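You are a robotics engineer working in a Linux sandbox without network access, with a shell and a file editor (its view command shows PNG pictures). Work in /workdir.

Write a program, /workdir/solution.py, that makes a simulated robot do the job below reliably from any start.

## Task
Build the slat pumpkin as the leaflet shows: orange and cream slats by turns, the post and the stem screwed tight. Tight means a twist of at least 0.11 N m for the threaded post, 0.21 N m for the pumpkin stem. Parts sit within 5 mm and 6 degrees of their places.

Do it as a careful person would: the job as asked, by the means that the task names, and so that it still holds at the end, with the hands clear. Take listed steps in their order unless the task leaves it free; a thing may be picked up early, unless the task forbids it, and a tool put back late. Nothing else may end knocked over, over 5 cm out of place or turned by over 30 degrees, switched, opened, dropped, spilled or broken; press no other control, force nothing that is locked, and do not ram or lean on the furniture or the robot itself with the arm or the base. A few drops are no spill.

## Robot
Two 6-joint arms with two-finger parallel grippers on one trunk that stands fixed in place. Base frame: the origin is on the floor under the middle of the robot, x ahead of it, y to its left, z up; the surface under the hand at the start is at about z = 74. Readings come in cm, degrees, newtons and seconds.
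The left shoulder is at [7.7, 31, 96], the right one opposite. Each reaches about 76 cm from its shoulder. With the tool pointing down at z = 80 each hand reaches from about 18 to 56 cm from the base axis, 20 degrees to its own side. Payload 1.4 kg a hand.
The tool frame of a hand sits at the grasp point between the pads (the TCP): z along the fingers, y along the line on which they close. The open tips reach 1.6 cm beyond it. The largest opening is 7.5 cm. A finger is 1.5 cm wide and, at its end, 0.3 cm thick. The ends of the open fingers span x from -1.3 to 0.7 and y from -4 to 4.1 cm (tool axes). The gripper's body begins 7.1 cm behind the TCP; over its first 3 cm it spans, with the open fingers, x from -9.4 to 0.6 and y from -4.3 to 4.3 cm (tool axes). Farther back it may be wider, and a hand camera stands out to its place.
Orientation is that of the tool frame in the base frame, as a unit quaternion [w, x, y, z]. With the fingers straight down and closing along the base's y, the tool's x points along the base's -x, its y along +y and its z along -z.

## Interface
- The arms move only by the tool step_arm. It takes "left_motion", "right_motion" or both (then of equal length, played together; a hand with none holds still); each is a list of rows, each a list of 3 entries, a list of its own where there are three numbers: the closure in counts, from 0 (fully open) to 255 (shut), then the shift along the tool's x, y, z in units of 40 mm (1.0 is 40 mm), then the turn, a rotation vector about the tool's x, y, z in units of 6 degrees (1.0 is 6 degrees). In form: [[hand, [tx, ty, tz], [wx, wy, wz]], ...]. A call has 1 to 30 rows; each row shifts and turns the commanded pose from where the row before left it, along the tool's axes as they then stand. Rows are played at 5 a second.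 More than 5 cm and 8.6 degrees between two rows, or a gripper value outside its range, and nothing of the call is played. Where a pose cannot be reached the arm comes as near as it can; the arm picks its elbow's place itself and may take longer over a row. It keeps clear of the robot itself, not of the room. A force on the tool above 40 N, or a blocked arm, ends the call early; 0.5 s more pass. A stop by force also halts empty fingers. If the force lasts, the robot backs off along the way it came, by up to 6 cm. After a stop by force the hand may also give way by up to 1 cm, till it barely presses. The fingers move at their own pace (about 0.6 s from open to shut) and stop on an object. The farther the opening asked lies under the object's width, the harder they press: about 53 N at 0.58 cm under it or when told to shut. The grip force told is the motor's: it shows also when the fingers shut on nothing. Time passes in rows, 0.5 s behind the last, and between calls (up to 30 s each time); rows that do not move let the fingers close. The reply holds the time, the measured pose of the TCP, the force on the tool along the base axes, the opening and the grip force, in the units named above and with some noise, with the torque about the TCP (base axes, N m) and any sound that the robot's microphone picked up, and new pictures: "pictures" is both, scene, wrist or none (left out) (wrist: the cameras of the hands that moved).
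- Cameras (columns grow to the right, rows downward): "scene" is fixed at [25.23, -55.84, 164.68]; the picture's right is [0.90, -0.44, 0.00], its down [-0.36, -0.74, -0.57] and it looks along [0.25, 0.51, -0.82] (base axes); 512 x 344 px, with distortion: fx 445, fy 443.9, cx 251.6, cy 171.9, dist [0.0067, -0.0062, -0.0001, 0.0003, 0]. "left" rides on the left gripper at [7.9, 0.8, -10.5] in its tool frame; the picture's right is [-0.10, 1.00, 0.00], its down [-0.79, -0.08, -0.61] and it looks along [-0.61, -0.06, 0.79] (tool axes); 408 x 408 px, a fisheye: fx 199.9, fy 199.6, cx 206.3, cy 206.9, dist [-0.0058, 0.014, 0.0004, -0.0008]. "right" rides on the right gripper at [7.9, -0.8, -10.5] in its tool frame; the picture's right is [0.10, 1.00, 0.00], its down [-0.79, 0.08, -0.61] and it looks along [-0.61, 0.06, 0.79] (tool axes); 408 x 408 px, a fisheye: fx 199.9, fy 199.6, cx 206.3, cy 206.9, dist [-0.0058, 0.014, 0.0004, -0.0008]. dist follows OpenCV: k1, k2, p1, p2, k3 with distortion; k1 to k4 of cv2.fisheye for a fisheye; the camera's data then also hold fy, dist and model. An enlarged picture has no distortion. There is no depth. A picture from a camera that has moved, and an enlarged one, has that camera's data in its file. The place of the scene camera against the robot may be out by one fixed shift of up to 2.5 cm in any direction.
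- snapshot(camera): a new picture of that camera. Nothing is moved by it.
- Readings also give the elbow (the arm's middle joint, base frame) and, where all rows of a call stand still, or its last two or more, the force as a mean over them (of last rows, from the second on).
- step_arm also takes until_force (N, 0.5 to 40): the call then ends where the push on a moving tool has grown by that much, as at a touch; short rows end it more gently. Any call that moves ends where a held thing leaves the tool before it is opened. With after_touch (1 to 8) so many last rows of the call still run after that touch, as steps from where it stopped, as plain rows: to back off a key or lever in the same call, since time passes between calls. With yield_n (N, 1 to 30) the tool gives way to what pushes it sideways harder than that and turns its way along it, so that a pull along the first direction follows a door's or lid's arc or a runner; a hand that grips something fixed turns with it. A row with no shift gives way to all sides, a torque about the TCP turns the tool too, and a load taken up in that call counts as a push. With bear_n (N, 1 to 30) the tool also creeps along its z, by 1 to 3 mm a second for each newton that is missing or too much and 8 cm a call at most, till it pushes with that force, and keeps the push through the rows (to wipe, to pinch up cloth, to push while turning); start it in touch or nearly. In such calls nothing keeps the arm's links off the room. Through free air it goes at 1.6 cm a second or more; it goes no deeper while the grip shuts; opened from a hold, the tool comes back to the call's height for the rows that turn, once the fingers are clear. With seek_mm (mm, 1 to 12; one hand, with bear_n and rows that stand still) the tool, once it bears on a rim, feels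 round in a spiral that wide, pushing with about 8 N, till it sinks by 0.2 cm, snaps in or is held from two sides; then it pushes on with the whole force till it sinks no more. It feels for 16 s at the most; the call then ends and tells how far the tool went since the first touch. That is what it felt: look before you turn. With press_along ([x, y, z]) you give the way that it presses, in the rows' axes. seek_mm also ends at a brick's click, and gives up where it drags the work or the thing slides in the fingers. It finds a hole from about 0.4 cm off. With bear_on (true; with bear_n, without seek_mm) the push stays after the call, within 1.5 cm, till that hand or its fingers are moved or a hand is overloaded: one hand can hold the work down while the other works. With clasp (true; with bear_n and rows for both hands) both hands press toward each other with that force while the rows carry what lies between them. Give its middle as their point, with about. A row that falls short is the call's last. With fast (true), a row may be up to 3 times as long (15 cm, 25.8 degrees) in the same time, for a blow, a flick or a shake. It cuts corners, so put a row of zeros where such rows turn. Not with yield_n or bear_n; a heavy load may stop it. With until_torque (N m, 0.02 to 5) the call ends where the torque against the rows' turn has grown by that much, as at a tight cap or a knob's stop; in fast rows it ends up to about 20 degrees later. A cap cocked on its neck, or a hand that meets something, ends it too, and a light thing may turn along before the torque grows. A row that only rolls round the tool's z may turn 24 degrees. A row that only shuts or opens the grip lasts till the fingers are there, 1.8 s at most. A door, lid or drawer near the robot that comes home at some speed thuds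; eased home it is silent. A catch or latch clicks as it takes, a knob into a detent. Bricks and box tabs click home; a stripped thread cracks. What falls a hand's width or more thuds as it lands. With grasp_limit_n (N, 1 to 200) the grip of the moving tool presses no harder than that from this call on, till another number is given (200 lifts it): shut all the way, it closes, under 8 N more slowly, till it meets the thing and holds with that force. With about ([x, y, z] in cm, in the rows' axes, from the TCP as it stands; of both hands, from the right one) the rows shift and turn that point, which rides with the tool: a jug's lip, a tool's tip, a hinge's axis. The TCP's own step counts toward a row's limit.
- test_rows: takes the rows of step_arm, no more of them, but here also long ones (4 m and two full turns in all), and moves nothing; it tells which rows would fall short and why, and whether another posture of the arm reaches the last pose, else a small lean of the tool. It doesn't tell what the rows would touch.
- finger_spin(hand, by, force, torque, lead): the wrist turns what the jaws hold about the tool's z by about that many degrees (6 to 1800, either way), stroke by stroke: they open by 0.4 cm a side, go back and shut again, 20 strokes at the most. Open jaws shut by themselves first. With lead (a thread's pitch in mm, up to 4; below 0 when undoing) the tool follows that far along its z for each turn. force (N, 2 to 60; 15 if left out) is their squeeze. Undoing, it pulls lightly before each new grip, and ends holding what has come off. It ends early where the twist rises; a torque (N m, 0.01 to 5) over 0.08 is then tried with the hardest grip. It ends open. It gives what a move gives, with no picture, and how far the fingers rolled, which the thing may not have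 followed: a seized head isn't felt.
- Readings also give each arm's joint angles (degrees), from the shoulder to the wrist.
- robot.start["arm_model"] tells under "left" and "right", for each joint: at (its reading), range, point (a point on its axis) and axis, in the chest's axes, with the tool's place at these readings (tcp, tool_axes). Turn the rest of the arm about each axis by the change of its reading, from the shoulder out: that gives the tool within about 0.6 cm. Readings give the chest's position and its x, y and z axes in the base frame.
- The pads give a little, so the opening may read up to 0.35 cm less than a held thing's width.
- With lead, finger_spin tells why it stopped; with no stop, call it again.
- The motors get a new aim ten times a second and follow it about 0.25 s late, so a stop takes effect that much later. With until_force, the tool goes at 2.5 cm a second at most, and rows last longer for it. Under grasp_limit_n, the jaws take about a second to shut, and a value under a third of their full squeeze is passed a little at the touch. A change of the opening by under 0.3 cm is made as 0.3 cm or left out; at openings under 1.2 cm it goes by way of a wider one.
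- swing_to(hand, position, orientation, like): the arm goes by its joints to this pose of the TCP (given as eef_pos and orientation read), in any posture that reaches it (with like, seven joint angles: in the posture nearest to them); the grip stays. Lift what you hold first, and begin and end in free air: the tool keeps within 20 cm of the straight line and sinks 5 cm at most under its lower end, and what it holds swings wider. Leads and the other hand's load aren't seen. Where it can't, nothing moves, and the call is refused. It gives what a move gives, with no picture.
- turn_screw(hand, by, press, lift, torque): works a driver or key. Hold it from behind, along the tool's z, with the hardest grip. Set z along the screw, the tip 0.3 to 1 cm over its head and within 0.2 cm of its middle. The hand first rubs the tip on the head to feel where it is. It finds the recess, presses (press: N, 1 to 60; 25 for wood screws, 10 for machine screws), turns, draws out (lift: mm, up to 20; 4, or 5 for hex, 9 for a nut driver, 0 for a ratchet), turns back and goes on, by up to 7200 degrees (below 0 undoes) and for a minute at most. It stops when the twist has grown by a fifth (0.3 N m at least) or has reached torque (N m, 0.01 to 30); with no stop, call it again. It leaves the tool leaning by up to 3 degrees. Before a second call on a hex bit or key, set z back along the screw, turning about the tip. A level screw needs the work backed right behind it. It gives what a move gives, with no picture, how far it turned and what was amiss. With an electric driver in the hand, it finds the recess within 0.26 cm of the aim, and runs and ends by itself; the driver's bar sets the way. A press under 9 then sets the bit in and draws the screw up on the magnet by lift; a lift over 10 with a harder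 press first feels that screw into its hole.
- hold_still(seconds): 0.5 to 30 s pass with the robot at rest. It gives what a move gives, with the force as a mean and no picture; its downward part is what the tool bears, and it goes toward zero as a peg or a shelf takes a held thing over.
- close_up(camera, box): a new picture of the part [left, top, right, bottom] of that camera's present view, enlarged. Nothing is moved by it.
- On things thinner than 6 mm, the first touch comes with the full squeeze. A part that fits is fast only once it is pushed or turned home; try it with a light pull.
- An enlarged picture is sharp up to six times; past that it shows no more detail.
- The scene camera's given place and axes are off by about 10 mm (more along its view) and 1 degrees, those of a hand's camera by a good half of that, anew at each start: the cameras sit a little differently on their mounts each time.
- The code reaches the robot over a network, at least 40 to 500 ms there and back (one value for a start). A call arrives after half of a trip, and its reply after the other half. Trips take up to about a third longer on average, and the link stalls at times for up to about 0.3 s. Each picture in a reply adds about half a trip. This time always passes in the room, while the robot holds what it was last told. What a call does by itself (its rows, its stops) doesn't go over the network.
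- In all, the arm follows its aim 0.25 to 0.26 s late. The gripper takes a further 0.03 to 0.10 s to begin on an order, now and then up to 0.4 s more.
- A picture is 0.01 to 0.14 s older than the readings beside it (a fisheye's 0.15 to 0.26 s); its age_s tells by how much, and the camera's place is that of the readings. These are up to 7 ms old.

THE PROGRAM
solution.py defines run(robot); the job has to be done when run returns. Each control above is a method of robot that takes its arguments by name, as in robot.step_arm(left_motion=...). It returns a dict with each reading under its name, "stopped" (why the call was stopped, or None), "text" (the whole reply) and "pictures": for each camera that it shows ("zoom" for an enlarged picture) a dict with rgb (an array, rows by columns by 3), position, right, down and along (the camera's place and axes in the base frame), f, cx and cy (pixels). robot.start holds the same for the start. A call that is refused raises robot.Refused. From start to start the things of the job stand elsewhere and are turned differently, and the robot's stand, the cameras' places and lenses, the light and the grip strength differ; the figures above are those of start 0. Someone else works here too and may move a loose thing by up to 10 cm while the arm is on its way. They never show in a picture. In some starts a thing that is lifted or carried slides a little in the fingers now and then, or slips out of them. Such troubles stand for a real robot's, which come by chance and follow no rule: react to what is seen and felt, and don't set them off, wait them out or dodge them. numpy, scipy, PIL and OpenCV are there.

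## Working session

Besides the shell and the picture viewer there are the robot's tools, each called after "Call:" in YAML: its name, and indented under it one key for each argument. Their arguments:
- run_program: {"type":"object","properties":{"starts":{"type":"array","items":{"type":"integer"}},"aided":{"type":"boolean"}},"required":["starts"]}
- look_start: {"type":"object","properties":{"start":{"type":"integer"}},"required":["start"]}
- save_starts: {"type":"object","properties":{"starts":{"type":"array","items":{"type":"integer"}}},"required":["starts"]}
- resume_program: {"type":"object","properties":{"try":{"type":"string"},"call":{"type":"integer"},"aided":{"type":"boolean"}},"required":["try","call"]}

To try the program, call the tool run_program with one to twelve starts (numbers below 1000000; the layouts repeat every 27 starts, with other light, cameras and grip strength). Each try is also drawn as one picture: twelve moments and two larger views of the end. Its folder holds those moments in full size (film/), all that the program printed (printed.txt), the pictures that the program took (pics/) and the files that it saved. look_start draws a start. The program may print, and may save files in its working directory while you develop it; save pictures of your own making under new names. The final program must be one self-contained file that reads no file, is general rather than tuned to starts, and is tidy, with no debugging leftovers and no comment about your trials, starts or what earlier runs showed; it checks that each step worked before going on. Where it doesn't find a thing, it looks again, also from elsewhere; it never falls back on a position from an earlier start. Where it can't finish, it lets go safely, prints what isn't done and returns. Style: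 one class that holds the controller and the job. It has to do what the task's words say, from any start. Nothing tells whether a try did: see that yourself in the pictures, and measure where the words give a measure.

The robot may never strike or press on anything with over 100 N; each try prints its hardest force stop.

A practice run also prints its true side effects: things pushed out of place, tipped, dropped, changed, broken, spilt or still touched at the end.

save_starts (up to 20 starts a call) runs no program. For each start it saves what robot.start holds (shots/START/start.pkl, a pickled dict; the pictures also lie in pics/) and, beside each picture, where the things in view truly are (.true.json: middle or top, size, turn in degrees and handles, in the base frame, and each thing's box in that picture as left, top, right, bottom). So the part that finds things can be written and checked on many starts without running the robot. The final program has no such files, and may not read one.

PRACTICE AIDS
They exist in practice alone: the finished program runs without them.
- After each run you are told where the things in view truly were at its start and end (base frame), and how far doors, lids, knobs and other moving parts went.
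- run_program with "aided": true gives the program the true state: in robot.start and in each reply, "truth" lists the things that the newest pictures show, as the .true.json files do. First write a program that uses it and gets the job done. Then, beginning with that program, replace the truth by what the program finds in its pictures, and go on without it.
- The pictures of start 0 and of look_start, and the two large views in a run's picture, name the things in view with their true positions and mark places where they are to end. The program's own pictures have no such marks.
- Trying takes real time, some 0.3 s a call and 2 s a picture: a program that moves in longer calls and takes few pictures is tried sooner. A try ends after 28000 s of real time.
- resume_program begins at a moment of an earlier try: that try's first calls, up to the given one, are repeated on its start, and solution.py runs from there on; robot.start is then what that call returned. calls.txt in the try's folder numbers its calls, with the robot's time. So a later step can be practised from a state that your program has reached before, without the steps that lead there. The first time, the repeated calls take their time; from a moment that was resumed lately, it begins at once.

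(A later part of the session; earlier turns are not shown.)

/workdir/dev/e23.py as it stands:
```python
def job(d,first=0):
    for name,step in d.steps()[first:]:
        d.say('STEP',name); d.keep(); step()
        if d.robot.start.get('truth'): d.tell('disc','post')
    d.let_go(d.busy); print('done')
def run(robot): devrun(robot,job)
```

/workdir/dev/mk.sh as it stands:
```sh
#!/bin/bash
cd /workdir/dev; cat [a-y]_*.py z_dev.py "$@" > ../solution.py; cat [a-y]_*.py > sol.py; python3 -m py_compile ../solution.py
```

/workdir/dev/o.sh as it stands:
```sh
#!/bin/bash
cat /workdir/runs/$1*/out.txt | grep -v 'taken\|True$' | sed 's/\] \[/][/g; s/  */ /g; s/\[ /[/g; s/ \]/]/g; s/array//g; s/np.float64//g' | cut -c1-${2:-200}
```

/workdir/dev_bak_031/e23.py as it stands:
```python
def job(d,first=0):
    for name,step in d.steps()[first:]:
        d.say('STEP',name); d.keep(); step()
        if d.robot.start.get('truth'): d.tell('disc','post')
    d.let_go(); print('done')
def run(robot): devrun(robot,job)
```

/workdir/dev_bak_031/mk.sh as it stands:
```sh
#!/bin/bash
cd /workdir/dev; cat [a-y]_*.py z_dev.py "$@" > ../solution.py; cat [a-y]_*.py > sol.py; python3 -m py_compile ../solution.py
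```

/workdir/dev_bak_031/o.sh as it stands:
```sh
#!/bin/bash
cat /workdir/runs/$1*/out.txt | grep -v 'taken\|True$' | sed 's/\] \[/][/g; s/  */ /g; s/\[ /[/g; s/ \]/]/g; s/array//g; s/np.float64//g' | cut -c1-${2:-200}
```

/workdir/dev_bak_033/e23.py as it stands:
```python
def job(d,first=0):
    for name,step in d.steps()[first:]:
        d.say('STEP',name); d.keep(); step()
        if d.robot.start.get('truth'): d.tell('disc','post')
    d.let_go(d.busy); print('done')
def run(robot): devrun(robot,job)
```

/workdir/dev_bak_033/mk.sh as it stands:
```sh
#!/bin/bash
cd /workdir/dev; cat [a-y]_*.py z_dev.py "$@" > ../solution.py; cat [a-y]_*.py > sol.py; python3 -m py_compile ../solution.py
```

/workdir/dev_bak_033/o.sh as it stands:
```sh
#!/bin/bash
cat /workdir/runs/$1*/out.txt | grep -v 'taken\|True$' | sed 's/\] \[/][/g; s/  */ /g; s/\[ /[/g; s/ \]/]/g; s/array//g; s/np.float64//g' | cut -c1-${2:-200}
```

```bash
cd /workdir/dev; ./o.sh 036_start9 130 | grep "MOVE\|DISPL\|FIND\|FOUND\|ONSTUD\|twist\| T \(slot\|leaf\|pump\)\|None\|>"
```

```text
[652 1015] MOVE left [28.89 -0.89] 69 by 0
[667 1041] MOVED [33.52 7.12] 71
[668 1041] T slotted disc [33.4, 6.8, 75.8] -76.0 0 [74.0, 77.6] {}
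[668 1041] T leaf cap [33.5, 6.8, 89.5] 71.0 0 [88.4, 90.6] {}
[668 1041] T pumpkin stem [50.7, 8.2, 76.4] -65.0 0 [74.0, 78.8] {}
[668 1041] DISPLACED
[684 1064] top None
[685 1066] FINDWORK [28.89 -0.89 76.4]
[688 1073] top None
[691 1081] FOUND [33.58 7.28 76.4]
[691 1081] MOVE right [33.58 7.28] 70 by 0
[705 1109] MOVED [28.81 -0.76] 71
[720 1132] ONSTUD stem
[726 1144] T slotted disc [28.7, -0.8, 75.8] -75.0 0 [74.0, 77.6] {}
[726 1144] T leaf cap [28.7, -0.8, 89.5] 71.0 0 [88.4, 90.6] {}
[726 1144] T pumpkin stem [28.7, -0.8, 93.5] -159.0 0 [91.1, 95.9] {}
[726 1144] MOVE left [28.73 -0.57] 72 by 0
[739 1165] MOVED [25.27 -6.92] 67
[740 1165] T slotted disc [25.2, -7.2, 75.8] -80.0 0 [74.0, 77.6] {}
[740 1165] T leaf cap [25.3, -7.2, 89.5] 66.0 0 [88.4, 90.6] {}
[740 1165] T pumpkin stem [25.2, -7.2, 93.5] -157.0 0 [91.1, 95.9] {}
[740 1165] DISPLACED
[743 1170] top None
[744 1172] FINDWORK [28.73 -0.57 76.4]
[746 1174] top None
[749 1183] FOUND [25.49 -6.9 76.4]
[749 1183] MOVE right [25.49 -6.9] 67 by 0
[763 1213] MOVED [29.11 -0.17] 66
[777 1246] twist 0.6 [-0.01 0.06 0.06][28.99 0.43] z 94.18 2.73
[791 1272] twist 0.6 [0.03 0.07 0.03][28.93 0.59] z 94.3 2.65
[805 1299] twist 0.6 [0.05 0.06 0.04][28.77 0.63] z 94.25 2.65
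[819 1325] twist 0.6 [0.06 0.06 0.06][29.37 0.66] z 94.33 2.63
[833 1352] twist 0.6 [0.04 0.06 0.08][29.33 0.54] z 94.22 2.63
[847 1378] twist 0.6 [0.01 0.05 0.03][29.38 0.42] z 94.35 2.57
[861 1404] twist 0.6 [0.07 0.04 -0.01][29.4 0.34] z 94.22 2.6
[875 1430] twist 0.6 [0.05 0.2 0.28][28.86 0.22] z 94.32 2.6
[889 1456] twist 1.6 [0.31 0.34 0.32][28.83 0.89] z 94.29 2.6
[903 1484] twist 2.6 [0.39 0.41 0.3][28.94 1.02] z 94.31 2.6
[917 1511] twist 3.6 [0.59 0.51 0.55][28.69 1.78] z 94.1 2.6
[923 1517] T slotted disc [28.6, 1.7, 75.8] 47.0 0 [74.0, 77.6] {}
[923 1517] T leaf cap [28.7, 1.8, 89.5] -169.0 0 [88.4, 90.6] {}
[923 1517] T pumpkin stem [28.6, 1.7, 93.0] 56.0 0 [90.6, 95.4] {}
```

```bash
cd /workdir/dev; ./mk.sh e23.py
```

```text
(no output)
```

Call:
run_program:
  starts: [27,37,38,40,41,42,45,47]
  aided: true

```text
start 27: the program ran to its end; ended at 1379 s after 854 calls; force stops 0; side effects: none; picture: runs/037_start27/film.png
truly, at the start (base frame, cm): slotted disc middle [55.1, 7.0, 75.8], turned -20.0 degrees; orange pumpkin slat middle [50.5, 38.7, 81.7], turned 0.0 degrees; cream pumpkin slat middle [50.5, 34.6, 81.7], turned 0.0 degrees; orange pumpkin slat middle [50.5, -16.4, 81.7], turned 0.0 degrees; cream pumpkin slat middle [50.5, 26.4, 81.7], turned 0.0 degrees; orange pumpkin slat middle [50.5, 30.5, 81.7], turned 0.0 degrees; cream pumpkin slat middle [50.5, -12.3, 81.7], turned 0.0 degrees; orange pumpkin slat middle [50.5, 22.3, 81.7], turned 0.0 degrees; cream pumpkin slat middle [50.5, -28.7, 81.7], turned 0.0 degrees; orange pumpkin slat middle [50.5, -24.6, 81.7], turned 0.0 degrees; cream pumpkin slat middle [50.5, -20.5, 81.7], turned 0.0 degrees; leaf cap middle [54.0, -35.3, 75.1], turned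 -166.0 degrees; threaded post middle [62.5, 25.0, 82.2], turned -90.0 degrees; pumpkin stem middle [68.1, 14.3, 76.4], turned -114.0 degrees; cone pick middle [22.5, -61.5, 78.1], turned -90.0 degrees; rose pick middle [30.8, -61.4, 77.0], turned -90.0 degrees
truly, at the end (base frame, cm): slotted disc middle [28.6, 1.0, 75.8], turned 29.0 degrees; orange pumpkin slat middle [32.5, -2.5, 82.1], turned -43.0 degrees; cream pumpkin slat middle [24.1, -1.6, 82.1], turned -150.0 degrees; orange pumpkin slat middle [33.1, 3.6, 82.1], turned 30.0 degrees; cream pumpkin slat middle [24.8, 4.5, 82.1], turned 138.0 degrees; orange pumpkin slat middle [26.5, -3.7, 82.1], turned -114.0 degrees; cream pumpkin slat middle [29.7, -4.1, 82.1], turned -78.0 degrees; orange pumpkin slat middle [23.4, 1.6, 82.1], turned 174.0 degrees; cream pumpkin slat middle [30.8, 5.8, 82.1], turned 65.0 degrees; orange pumpkin slat middle [27.6, 6.1, 82.1], turned 102.0 degrees; cream pumpkin slat middle [33.8, 0.4, 82.1], turned -6.0 degrees; leaf cap middle [28.5, 1.0, 89.5], turned 137.0 degrees; threaded post middle [28.6, 1.0, 84.1], turned -38.0 degrees; pumpkin stem middle [28.6, 1.0, 93.0], turned 161.0 degrees; cone pick middle [22.5, -61.5, 78.1], turned -90.0 degrees; rose pick middle [30.8, -61.4, 77.0], turned -90.0 degrees
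done

start 37: the program ran to its end; ended at 195 s after 131 calls; force stops 0; side effects: none; picture: runs/037_start37/film.png
truly, at the start (base frame, cm): slotted disc middle [43.2, 3.3, 75.8], turned 175.0 degrees; orange pumpkin slat middle [50.5, 33.7, 81.7], turned 0.0 degrees; cream pumpkin slat middle [50.5, 29.6, 81.7], turned 0.0 degrees; orange pumpkin slat middle [50.5, -21.4, 81.7], turned 0.0 degrees; cream pumpkin slat middle [50.5, 21.4, 81.7], turned 0.0 degrees; orange pumpkin slat middle [50.5, 25.5, 81.7], turned 0.0 degrees; cream pumpkin slat middle [50.5, -17.3, 81.7], turned 0.0 degrees; orange pumpkin slat middle [50.5, 17.3, 81.7], turned 0.0 degrees; cream pumpkin slat middle [50.5, -33.7, 81.7], turned 0.0 degrees; orange pumpkin slat middle [50.5, -29.6, 81.7], turned 0.0 degrees; cream pumpkin slat middle [50.5, -25.5, 81.7], turned 0.0 degrees; leaf cap middle [64.4, -15.5, 75.1], turned -34.0 degrees; threaded post middle [62.5, 20.0, 82.2], turned -90.0 degrees; pumpkin stem middle [56.8, 12.2, 76.4], turned 107.0 degrees; cone pick middle [22.5, -66.5, 78.1], turned -90.0 degrees; rose pick middle [30.8, -66.4, 77.0], turned -90.0 degrees
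truly, at the end (base frame, cm): slotted disc middle [30.0, -0.1, 75.8], turned 175.0 degrees; orange pumpkin slat middle [50.5, 33.7, 81.7], turned 0.0 degrees; cream pumpkin slat middle [50.5, 29.6, 81.7], turned 0.0 degrees; orange pumpkin slat middle [50.5, -21.4, 81.7], turned 0.0 degrees; cream pumpkin slat middle [50.5, 21.4, 81.7], turned 0.0 degrees; orange pumpkin slat middle [50.5, 25.5, 81.7], turned 0.0 degrees; cream pumpkin slat middle [50.5, -17.3, 81.7], turned 0.0 degrees; orange pumpkin slat middle [50.5, 17.3, 81.7], turned 0.0 degrees; cream pumpkin slat middle [50.5, -33.7, 81.7], turned 0.0 degrees; orange pumpkin slat middle [50.5, -29.6, 81.7], turned 0.0 degrees; cream pumpkin slat middle [50.5, -25.5, 81.7], turned 0.0 degrees; leaf cap middle [64.4, -15.5, 75.1], turned -34.0 degrees; threaded post middle [62.5, 20.0, 82.2], turned -90.0 degrees; pumpkin stem middle [56.8, 12.2, 76.4], turned 107.0 degrees; retaining clip middle [52.1, 46.9, 75.7], turned -90.0 degrees; leaflet middle [83.4, 0.0, 87.3], turned -90.0 degrees
EXC                         ~~~~^^
  File "solution.py", line 1371, in fit_post
    arm = self.fetch(POST, [(62, y + 3), (62, y - 10), (66, y + 14)])
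  File "solution.py", line 1267, in fetch
    raise RuntimeError(f'the {part.name} could not be picked up')
RuntimeError: the post could not be picked up

start 38: the program ran to its end; ended at 1454 s after 825 calls; force stops 0; side effects: none; picture: runs/037_start38/film.png
truly, at the start (base frame, cm): slotted disc middle [52.4, 6.2, 75.8], turned 12.0 degrees; orange pumpkin slat middle [50.5, 38.7, 81.7], turned 0.0 degrees; cream pumpkin slat middle [50.5, 34.6, 81.7], turned 0.0 degrees; orange pumpkin slat middle [50.5, -16.4, 81.7], turned 0.0 degrees; cream pumpkin slat middle [50.5, 26.4, 81.7], turned 0.0 degrees; orange pumpkin slat middle [50.5, 30.5, 81.7], turned 0.0 degrees; cream pumpkin slat middle [50.5, -12.3, 81.7], turned 0.0 degrees; orange pumpkin slat middle [50.5, 22.3, 81.7], turned 0.0 degrees; cream pumpkin slat middle [50.5, -28.7, 81.7], turned 0.0 degrees; orange pumpkin slat middle [50.5, -24.6, 81.7], turned 0.0 degrees; cream pumpkin slat middle [50.5, -20.5, 81.7], turned 0.0 degrees; leaf cap middle [63.1, -25.8, 75.1], turned -96.0 degrees; threaded post middle [62.5, 25.0, 82.2], turned -90.0 degrees; pumpkin stem middle [67.9, 17.3, 76.4], turned -155.0 degrees; cone pick middle [22.5, -61.5, 78.1], turned -90.0 degrees; rose pick middle [30.8, -61.4, 77.0], turned -90.0 degrees
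truly, at the end (base frame, cm): slotted disc middle [28.7, 0.6, 75.8], turned -164.0 degrees; orange pumpkin slat middle [25.8, 5.0, 82.1], turned 124.0 degrees; cream pumpkin slat middle [33.7, 2.1, 82.1], turned 16.0 degrees; orange pumpkin slat middle [23.7, -0.8, 82.1], turned -164.0 degrees; cream pumpkin slat middle [31.7, -3.7, 82.1], turned -55.0 degrees; orange pumpkin slat middle [31.9, 4.7, 82.1], turned 52.0 degrees; cream pumpkin slat middle [28.9, 5.9, 82.1], turned 88.0 degrees; orange pumpkin slat middle [33.6, -1.1, 82.1], turned -19.0 degrees; cream pumpkin slat middle [25.5, -3.5, 82.1], turned -128.0 degrees; orange pumpkin slat middle [28.6, -4.6, 82.1], turned -92.0 degrees; cream pumpkin slat middle [23.8, 2.4, 82.1], turned 160.0 degrees; leaf cap middle [28.7, 0.6, 89.5], turned -21.0 degrees; threaded post middle [28.7, 0.6, 84.1], turned 98.0 degrees; pumpkin stem middle [28.7, 0.6, 93.0], turned -74.0 degrees; cone pick middle [22.5, -61.5, 78.1], turned -90.0 degrees; rose pick middle [30.8, -61.4, 77.0], turned -90.0 degrees
done

start 40: the program ran to its end; ended at 1768 s after 892 calls; force stops 0; side effects: none; picture: runs/037_start40/film.png
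truly, at the start (base frame, cm): slotted disc middle [50.9, -5.5, 75.8], turned -77.0 degrees; orange pumpkin slat middle [50.5, 28.7, 81.7], turned 0.0 degrees; cream pumpkin slat middle [50.5, 24.6, 81.7], turned 0.0 degrees; orange pumpkin slat middle [50.5, -26.4, 81.7], turned 0.0 degrees; cream pumpkin slat middle [50.5, 16.4, 81.7], turned 0.0 degrees; orange pumpkin slat middle [50.5, 20.5, 81.7], turned 0.0 degrees; cream pumpkin slat middle [50.5, -22.3, 81.7], turned 0.0 degrees; orange pumpkin slat middle [50.5, 12.3, 81.7], turned 0.0 degrees; cream pumpkin slat middle [50.5, -38.7, 81.7], turned 0.0 degrees; orange pumpkin slat middle [50.5, -34.6, 81.7], turned 0.0 degrees; cream pumpkin slat middle [50.5, -30.5, 81.7], turned 0.0 degrees; leaf cap middle [67.6, -6.2, 75.1], turned -89.0 degrees; threaded post middle [62.5, 15.0, 82.2], turned -90.0 degrees; pumpkin stem middle [65.1, 4.7, 76.4], turned -45.0 degrees; bow tie joiner middle [45.5, 41.9, 75.6], turned -90.0 degrees; bow tie joiner middle [45.5, 48.3, 75.6], turned -90.0 degrees
truly, at the end (base frame, cm): slotted disc middle [28.5, 0.6, 75.8], turned 120.0 degrees; orange pumpkin slat middle [25.8, 5.2, 82.1], turned 120.0 degrees; cream pumpkin slat middle [33.5, 1.7, 82.1], turned 12.0 degrees; orange pumpkin slat middle [23.4, -0.4, 82.1], turned -168.0 degrees; cream pumpkin slat middle [31.1, -3.9, 82.1], turned -59.0 degrees; orange pumpkin slat middle [31.9, 4.5, 82.1], turned 48.0 degrees; cream pumpkin slat middle [28.9, 5.8, 82.1], turned 85.0 degrees; orange pumpkin slat middle [33.2, -1.4, 82.1], turned -23.0 degrees; cream pumpkin slat middle [25.0, -3.2, 82.1], turned -132.0 degrees; orange pumpkin slat middle [27.9, -4.5, 82.1], turned -95.0 degrees; cream pumpkin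 slat middle [23.7, 2.7, 82.1], turned 157.0 degrees; leaf cap middle [28.5, 0.6, 89.5], turned -24.0 degrees; threaded post middle [28.5, 0.6, 84.1], turned 125.0 degrees; pumpkin stem middle [28.5, 0.6, 93.0], turned 45.0 degrees; bow tie joiner middle [45.5, 41.9, 75.6], turned -90.0 degrees; bow tie joiner middle [45.5, 48.3, 75.6], turned -90.0 degrees
done

start 41: the program ran to its end; ended at 1371 s after 844 calls; force stops 0; side effects: none; picture: runs/037_start41/film.png
truly, at the start (base frame, cm): slotted disc middle [47.8, 2.8, 75.8], turned 150.0 degrees; orange pumpkin slat middle [50.5, 33.7, 81.7], turned 0.0 degrees; cream pumpkin slat middle [50.5, 29.6, 81.7], turned 0.0 degrees; orange pumpkin slat middle [50.5, -21.4, 81.7], turned 0.0 degrees; cream pumpkin slat middle [50.5, 21.4, 81.7], turned 0.0 degrees; orange pumpkin slat middle [50.5, 25.5, 81.7], turned 0.0 degrees; cream pumpkin slat middle [50.5, -17.3, 81.7], turned 0.0 degrees; orange pumpkin slat middle [50.5, 17.3, 81.7], turned 0.0 degrees; cream pumpkin slat middle [50.5, -33.7, 81.7], turned 0.0 degrees; orange pumpkin slat middle [50.5, -29.6, 81.7], turned 0.0 degrees; cream pumpkin slat middle [50.5, -25.5, 81.7], turned 0.0 degrees; leaf cap middle [64.9, -25.2, 75.1], turned -125.0 degrees; threaded post middle [62.5, 20.0, 82.2], turned -90.0 degrees; pumpkin stem middle [61.4, 3.0, 76.4], turned 11.0 degrees; cone pick middle [22.5, -66.5, 78.1], turned -90.0 degrees; rose pick middle [30.8, -66.4, 77.0], turned -90.0 degrees
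truly, at the end (base frame, cm): slotted disc middle [29.0, 1.0, 75.8], turned 23.0 degrees; orange pumpkin slat middle [32.4, -2.9, 82.1], turned -49.0 degrees; cream pumpkin slat middle [24.2, -1.0, 82.1], turned -157.0 degrees; orange pumpkin slat middle [33.8, 3.0, 82.1], turned 23.0 degrees; cream pumpkin slat middle [25.6, 4.9, 82.1], turned 132.0 degrees; orange pumpkin slat middle [26.3, -3.5, 82.1], turned -121.0 degrees; cream pumpkin slat middle [29.4, -4.2, 82.1], turned -85.0 degrees; orange pumpkin slat middle [23.9, 2.2, 82.1], turned 167.0 degrees; cream pumpkin slat middle [31.7, 5.5, 82.1], turned 59.0 degrees; orange pumpkin slat middle [28.5, 6.2, 82.1], turned 95.0 degrees; cream pumpkin slat middle [34.1, -0.2, 82.1], turned -13.0 degrees; leaf cap middle [29.0, 1.0, 89.5], turned 165.0 degrees; threaded post middle [29.0, 1.0, 84.1], turned 154.0 degrees; pumpkin stem middle [29.0, 1.0, 93.0], turned -68.0 degrees; bow tie joiner middle [45.5, 46.9, 75.6], turned -90.0 degrees; bow tie joiner middle [45.5, 53.3, 75.6], turned -90.0 degrees
done

start 42: the program ran to its end; ended at 1384 s after 855 calls; force stops 0; side effects: none; picture: runs/037_start42/film.png
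truly, at the start (base frame, cm): slotted disc middle [53.7, -7.7, 75.8], turned 84.0 degrees; orange pumpkin slat middle [50.5, 28.7, 81.7], turned 0.0 degrees; cream pumpkin slat middle [50.5, 24.6, 81.7], turned 0.0 degrees; orange pumpkin slat middle [50.5, -26.4, 81.7], turned 0.0 degrees; cream pumpkin slat middle [50.5, 16.4, 81.7], turned 0.0 degrees; orange pumpkin slat middle [50.5, 20.5, 81.7], turned 0.0 degrees; cream pumpkin slat middle [50.5, -22.3, 81.7], turned 0.0 degrees; orange pumpkin slat middle [50.5, 12.3, 81.7], turned 0.0 degrees; cream pumpkin slat middle [50.5, -38.7, 81.7], turned 0.0 degrees; orange pumpkin slat middle [50.5, -34.6, 81.7], turned 0.0 degrees; cream pumpkin slat middle [50.5, -30.5, 81.7], turned 0.0 degrees; leaf cap middle [63.6, -28.1, 75.1], turned 55.0 degrees; threaded post middle [62.5, 15.0, 82.2], turned -90.0 degrees; pumpkin stem middle [56.7, 5.4, 76.4], turned 34.0 degrees; bow tie joiner middle [45.5, 41.9, 75.6], turned -90.0 degrees; bow tie joiner middle [45.5, 48.3, 75.6], turned -90.0 degrees
truly, at the end (base frame, cm): slotted disc middle [28.5, 0.8, 75.8], turned -94.0 degrees; orange pumpkin slat middle [25.8, 5.2, 82.1], turned 121.0 degrees; cream pumpkin slat middle [33.6, 2.1, 82.1], turned 14.0 degrees; orange pumpkin slat middle [23.5, -0.4, 82.1], turned -166.0 degrees; cream pumpkin slat middle [31.3, -3.6, 82.1], turned -57.0 degrees; orange pumpkin slat middle [31.9, 4.8, 82.1], turned 50.0 degrees; cream pumpkin slat middle [28.9, 6.0, 82.1], turned 86.0 degrees; orange pumpkin slat middle [33.3, -1.1, 82.1], turned -22.0 degrees; cream pumpkin slat middle [25.1, -3.2, 82.1], turned -130.0 degrees; orange pumpkin slat middle [28.1, -4.4, 82.1], turned -95.0 degrees; cream pumpkin slat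 middle [23.7, 2.8, 82.1], turned 157.0 degrees; leaf cap middle [28.5, 0.8, 89.5], turned 157.0 degrees; threaded post middle [28.5, 0.8, 84.1], turned 109.0 degrees; pumpkin stem middle [28.5, 0.8, 93.0], turned 130.0 degrees; bow tie joiner middle [45.5, 41.9, 75.6], turned -90.0 degrees; bow tie joiner middle [45.5, 48.3, 75.6], turned -90.0 degrees
done

start 45: the program ran to its end; ended at 89 s after 53 calls; force stops 0; side effects: none; picture: runs/037_start45/film.png
truly, at the start (base frame, cm): slotted disc middle [45.8, 3.8, 75.8], turned 55.0 degrees; orange pumpkin slat middle [50.5, 38.7, 81.7], turned 0.0 degrees; cream pumpkin slat middle [50.5, 34.6, 81.7], turned 0.0 degrees; orange pumpkin slat middle [50.5, -16.4, 81.7], turned 0.0 degrees; cream pumpkin slat middle [50.5, 26.4, 81.7], turned 0.0 degrees; orange pumpkin slat middle [50.5, 30.5, 81.7], turned 0.0 degrees; cream pumpkin slat middle [50.5, -12.3, 81.7], turned 0.0 degrees; orange pumpkin slat middle [50.5, 22.3, 81.7], turned 0.0 degrees; cream pumpkin slat middle [50.5, -28.7, 81.7], turned 0.0 degrees; orange pumpkin slat middle [50.5, -24.6, 81.7], turned 0.0 degrees; cream pumpkin slat middle [50.5, -20.5, 81.7], turned 0.0 degrees; leaf cap middle [63.8, -17.7, 75.1], turned -46.0 degrees; threaded post middle [62.5, 25.0, 82.2], turned -90.0 degrees; pumpkin stem middle [63.1, 4.0, 76.4], turned -26.0 degrees; cone pick middle [22.5, -61.5, 78.1], turned -90.0 degrees; rose pick middle [30.8, -61.4, 77.0], turned -90.0 degrees
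truly, at the end (base frame, cm): slotted disc middle [44.1, 4.6, 75.8], turned 55.0 degrees; orange pumpkin slat middle [50.5, 38.7, 81.7], turned 0.0 degrees; cream pumpkin slat middle [50.5, 34.6, 81.7], turned 0.0 degrees; orange pumpkin slat middle [50.5, -16.4, 81.7], turned 0.0 degrees; cream pumpkin slat middle [50.5, 26.4, 81.7], turned 0.0 degrees; orange pumpkin slat middle [50.5, 30.5, 81.7], turned 0.0 degrees; cream pumpkin slat middle [50.5, -12.3, 81.7], turned 0.0 degrees; orange pumpkin slat middle [50.5, 22.3, 81.7], turned 0.0 degrees; cream pumpkin slat middle [50.5, -28.7, 81.7], turned 0.0 degrees; orange pumpkin slat middle [50.5, -24.6, 81.7], turned 0.0 degrees; cream pumpkin slat middle [50.5, -20.5, 81.7], turned 0.0 degrees; leaf cap middle [63.8, -17.7, 75.1], turned -46.0 degrees; threaded post middle [62.5, 25.0, 82.2], turned -90.0 degrees; pumpkin stem middle [63.1, 4.0, 76.4], turned -26.0 degrees; cone pick middle [22.5, -61.5, 78.1], turned -90.0 degrees; rose pick middle [30.8, -61.4, 77.0], turned -90.0 degrees
EXC ng(arm, self.within_reach(arm, pose), rest=2, pace=3.5)
                    ~~~~~~~~~~~~~~~~~^^^^^^^^^^^
  File "solution.py", line 661, in within_reach
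    raise RuntimeError(f'the {arm.name} arm does not reach {np.round(pose[:3, 3], 1)}')
RuntimeError: the left arm does not reach [46.6  6.6 93. ]

start 47: the program ran to its end; ended at 1418 s after 864 calls; force stops 0; side effects: none; picture: runs/037_start47/film.png
truly, at the start (base frame, cm): slotted disc middle [49.7, 3.0, 75.8], turned -65.0 degrees; orange pumpkin slat middle [50.5, 38.7, 81.7], turned 0.0 degrees; cream pumpkin slat middle [50.5, 34.6, 81.7], turned 0.0 degrees; orange pumpkin slat middle [50.5, -16.4, 81.7], turned 0.0 degrees; cream pumpkin slat middle [50.5, 26.4, 81.7], turned 0.0 degrees; orange pumpkin slat middle [50.5, 30.5, 81.7], turned 0.0 degrees; cream pumpkin slat middle [50.5, -12.3, 81.7], turned 0.0 degrees; orange pumpkin slat middle [50.5, 22.3, 81.7], turned 0.0 degrees; cream pumpkin slat middle [50.5, -28.7, 81.7], turned 0.0 degrees; orange pumpkin slat middle [50.5, -24.6, 81.7], turned 0.0 degrees; cream pumpkin slat middle [50.5, -20.5, 81.7], turned 0.0 degrees; leaf cap middle [69.0, -24.7, 75.1], turned 14.0 degrees; threaded post middle [62.5, 25.0, 82.2], turned -90.0 degrees; pumpkin stem middle [66.1, 18.8, 76.4], turned -159.0 degrees; cone pick middle [22.5, -61.5, 78.1], turned -90.0 degrees; rose pick middle [30.8, -61.4, 77.0], turned -90.0 degrees
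truly, at the end (base frame, cm): slotted disc middle [28.6, 1.2, 75.8], turned -44.0 degrees; orange pumpkin slat middle [32.3, -2.4, 82.1], turned -44.0 degrees; cream pumpkin slat middle [24.0, -1.2, 82.1], turned -152.0 degrees; orange pumpkin slat middle [33.2, 3.7, 82.1], turned 28.0 degrees; cream pumpkin slat middle [24.8, 4.9, 82.1], turned 137.0 degrees; orange pumpkin slat middle [26.3, -3.4, 82.1], turned -116.0 degrees; cream pumpkin slat middle [29.5, -3.9, 82.1], turned -80.0 degrees; orange pumpkin slat middle [23.4, 2.0, 82.1], turned 172.0 degrees; cream pumpkin slat middle [30.9, 5.9, 82.1], turned 63.0 degrees; orange pumpkin slat middle [27.7, 6.4, 82.1], turned 100.0 degrees; cream pumpkin slat middle [33.7, 0.5, 82.1], turned -8.0 degrees; leaf cap middle [28.7, 1.3, 89.5], turned -44.0 degrees; threaded post middle [28.6, 1.2, 84.1], turned -65.0 degrees; pumpkin stem middle [28.6, 1.2, 93.0], turned 110.0 degrees; cone pick middle [22.5, -61.5, 78.1], turned -90.0 degrees; rose pick middle [30.8, -61.4, 77.0], turned -90.0 degrees
done
```

```bash
cd /workdir/dev; ./o.sh 037_start37 150 | grep -v "^ \|Traceback" | tail -32; ./o.sh 037_start45 150 | grep -v "^ \|Traceback" | tail -22
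```

```text
[61 108] T slotted disc [30.0, -0.1, 75.8] 175.0 0 [74.0, 77.6] {}
[61 108] T threaded post [62.5, 20.0, 82.2] -90.0 0 [74.6, 89.9] {}
[61 108] STEP the post
[70 123] part post (([62.29, 20.53, 74.46]), ([0.37, -0.1 , 1.07]))
[73 128] part post None
[73 128] GRIP post left -10 30 7.49 False
[77 131] part post (([62.33, 20.56, 74.44]), ([0.35, -0.09, -0.02]))
[80 135] part post None
[80 135] GRIP post left -10 30 7.49 False
[84 139] part post (([62.34, 20.55, 74.45]), ([0.34, -0.11, 0.48]))
[87 143] part post None
[87 143] GRIP post left -10 30 7.49 False
[91 148] part post (([62.31, 20.58, 74.44]), ([0.39, -0.11, 0.32]))
[94 152] part post None
[94 152] GRIP post left -10 30 7.49 False
[98 156] part post (([62.29, 20.61, 74.43]), ([0.39, -0.09, 1.06]))
[101 160] part post None
[101 160] GRIP post left -10 30 7.49 False
[105 164] part post (([62.27, 20.63, 74.46]), ([0.4 , -0.11, -0.16]))
[108 169] part post None
[108 169] GRIP post left -10 30 7.49 False
[112 173] part post (([62.28, 20.6 , 74.44]), ([0.39, -0.08, 0.34]))
[115 178] part post None
[115 178] GRIP post left -10 30 7.49 False
[121 183] part post (([62.29, 20.53, 74.42]), ([0.3 , -0.09, -1.42]))
[124 187] part post None
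[124 187] GRIP post left -10 30 7.49 False
[128 191] part post (([62.31, 20.57, 74.42]), ([0.3 , -0.05, -1.7]))
[131 195] part post None
[131 195] GRIP post left -10 30 7.49 False
RuntimeError: the post could not be picked up

[0 0] STEP the disc
[15 27] sd left [45.35 4.16 75.87]
[18 30] sd left [45.68 3.45 76.47]
[26 42] DRAG False [45.71 3.5 76.4]
[33 58] sd left [45.27 3.68 76.41]
[36 62] sd left [45.3 3.74 76.44]
[42 72] > stopped in row 3 (left hand): the held thing left the tool; the commanded pose is now the measured one
[45 75] DRAG True [44.09 3.86 76.4]
[49 82] sd left [44.15 4.31 76.33]
[51 86] sd left [44.04 4.43 76.37]
[53 89] sd left [44.13 4.34 76.47]
RuntimeError: the left arm does not reach [46.6 6.6 93.]
```

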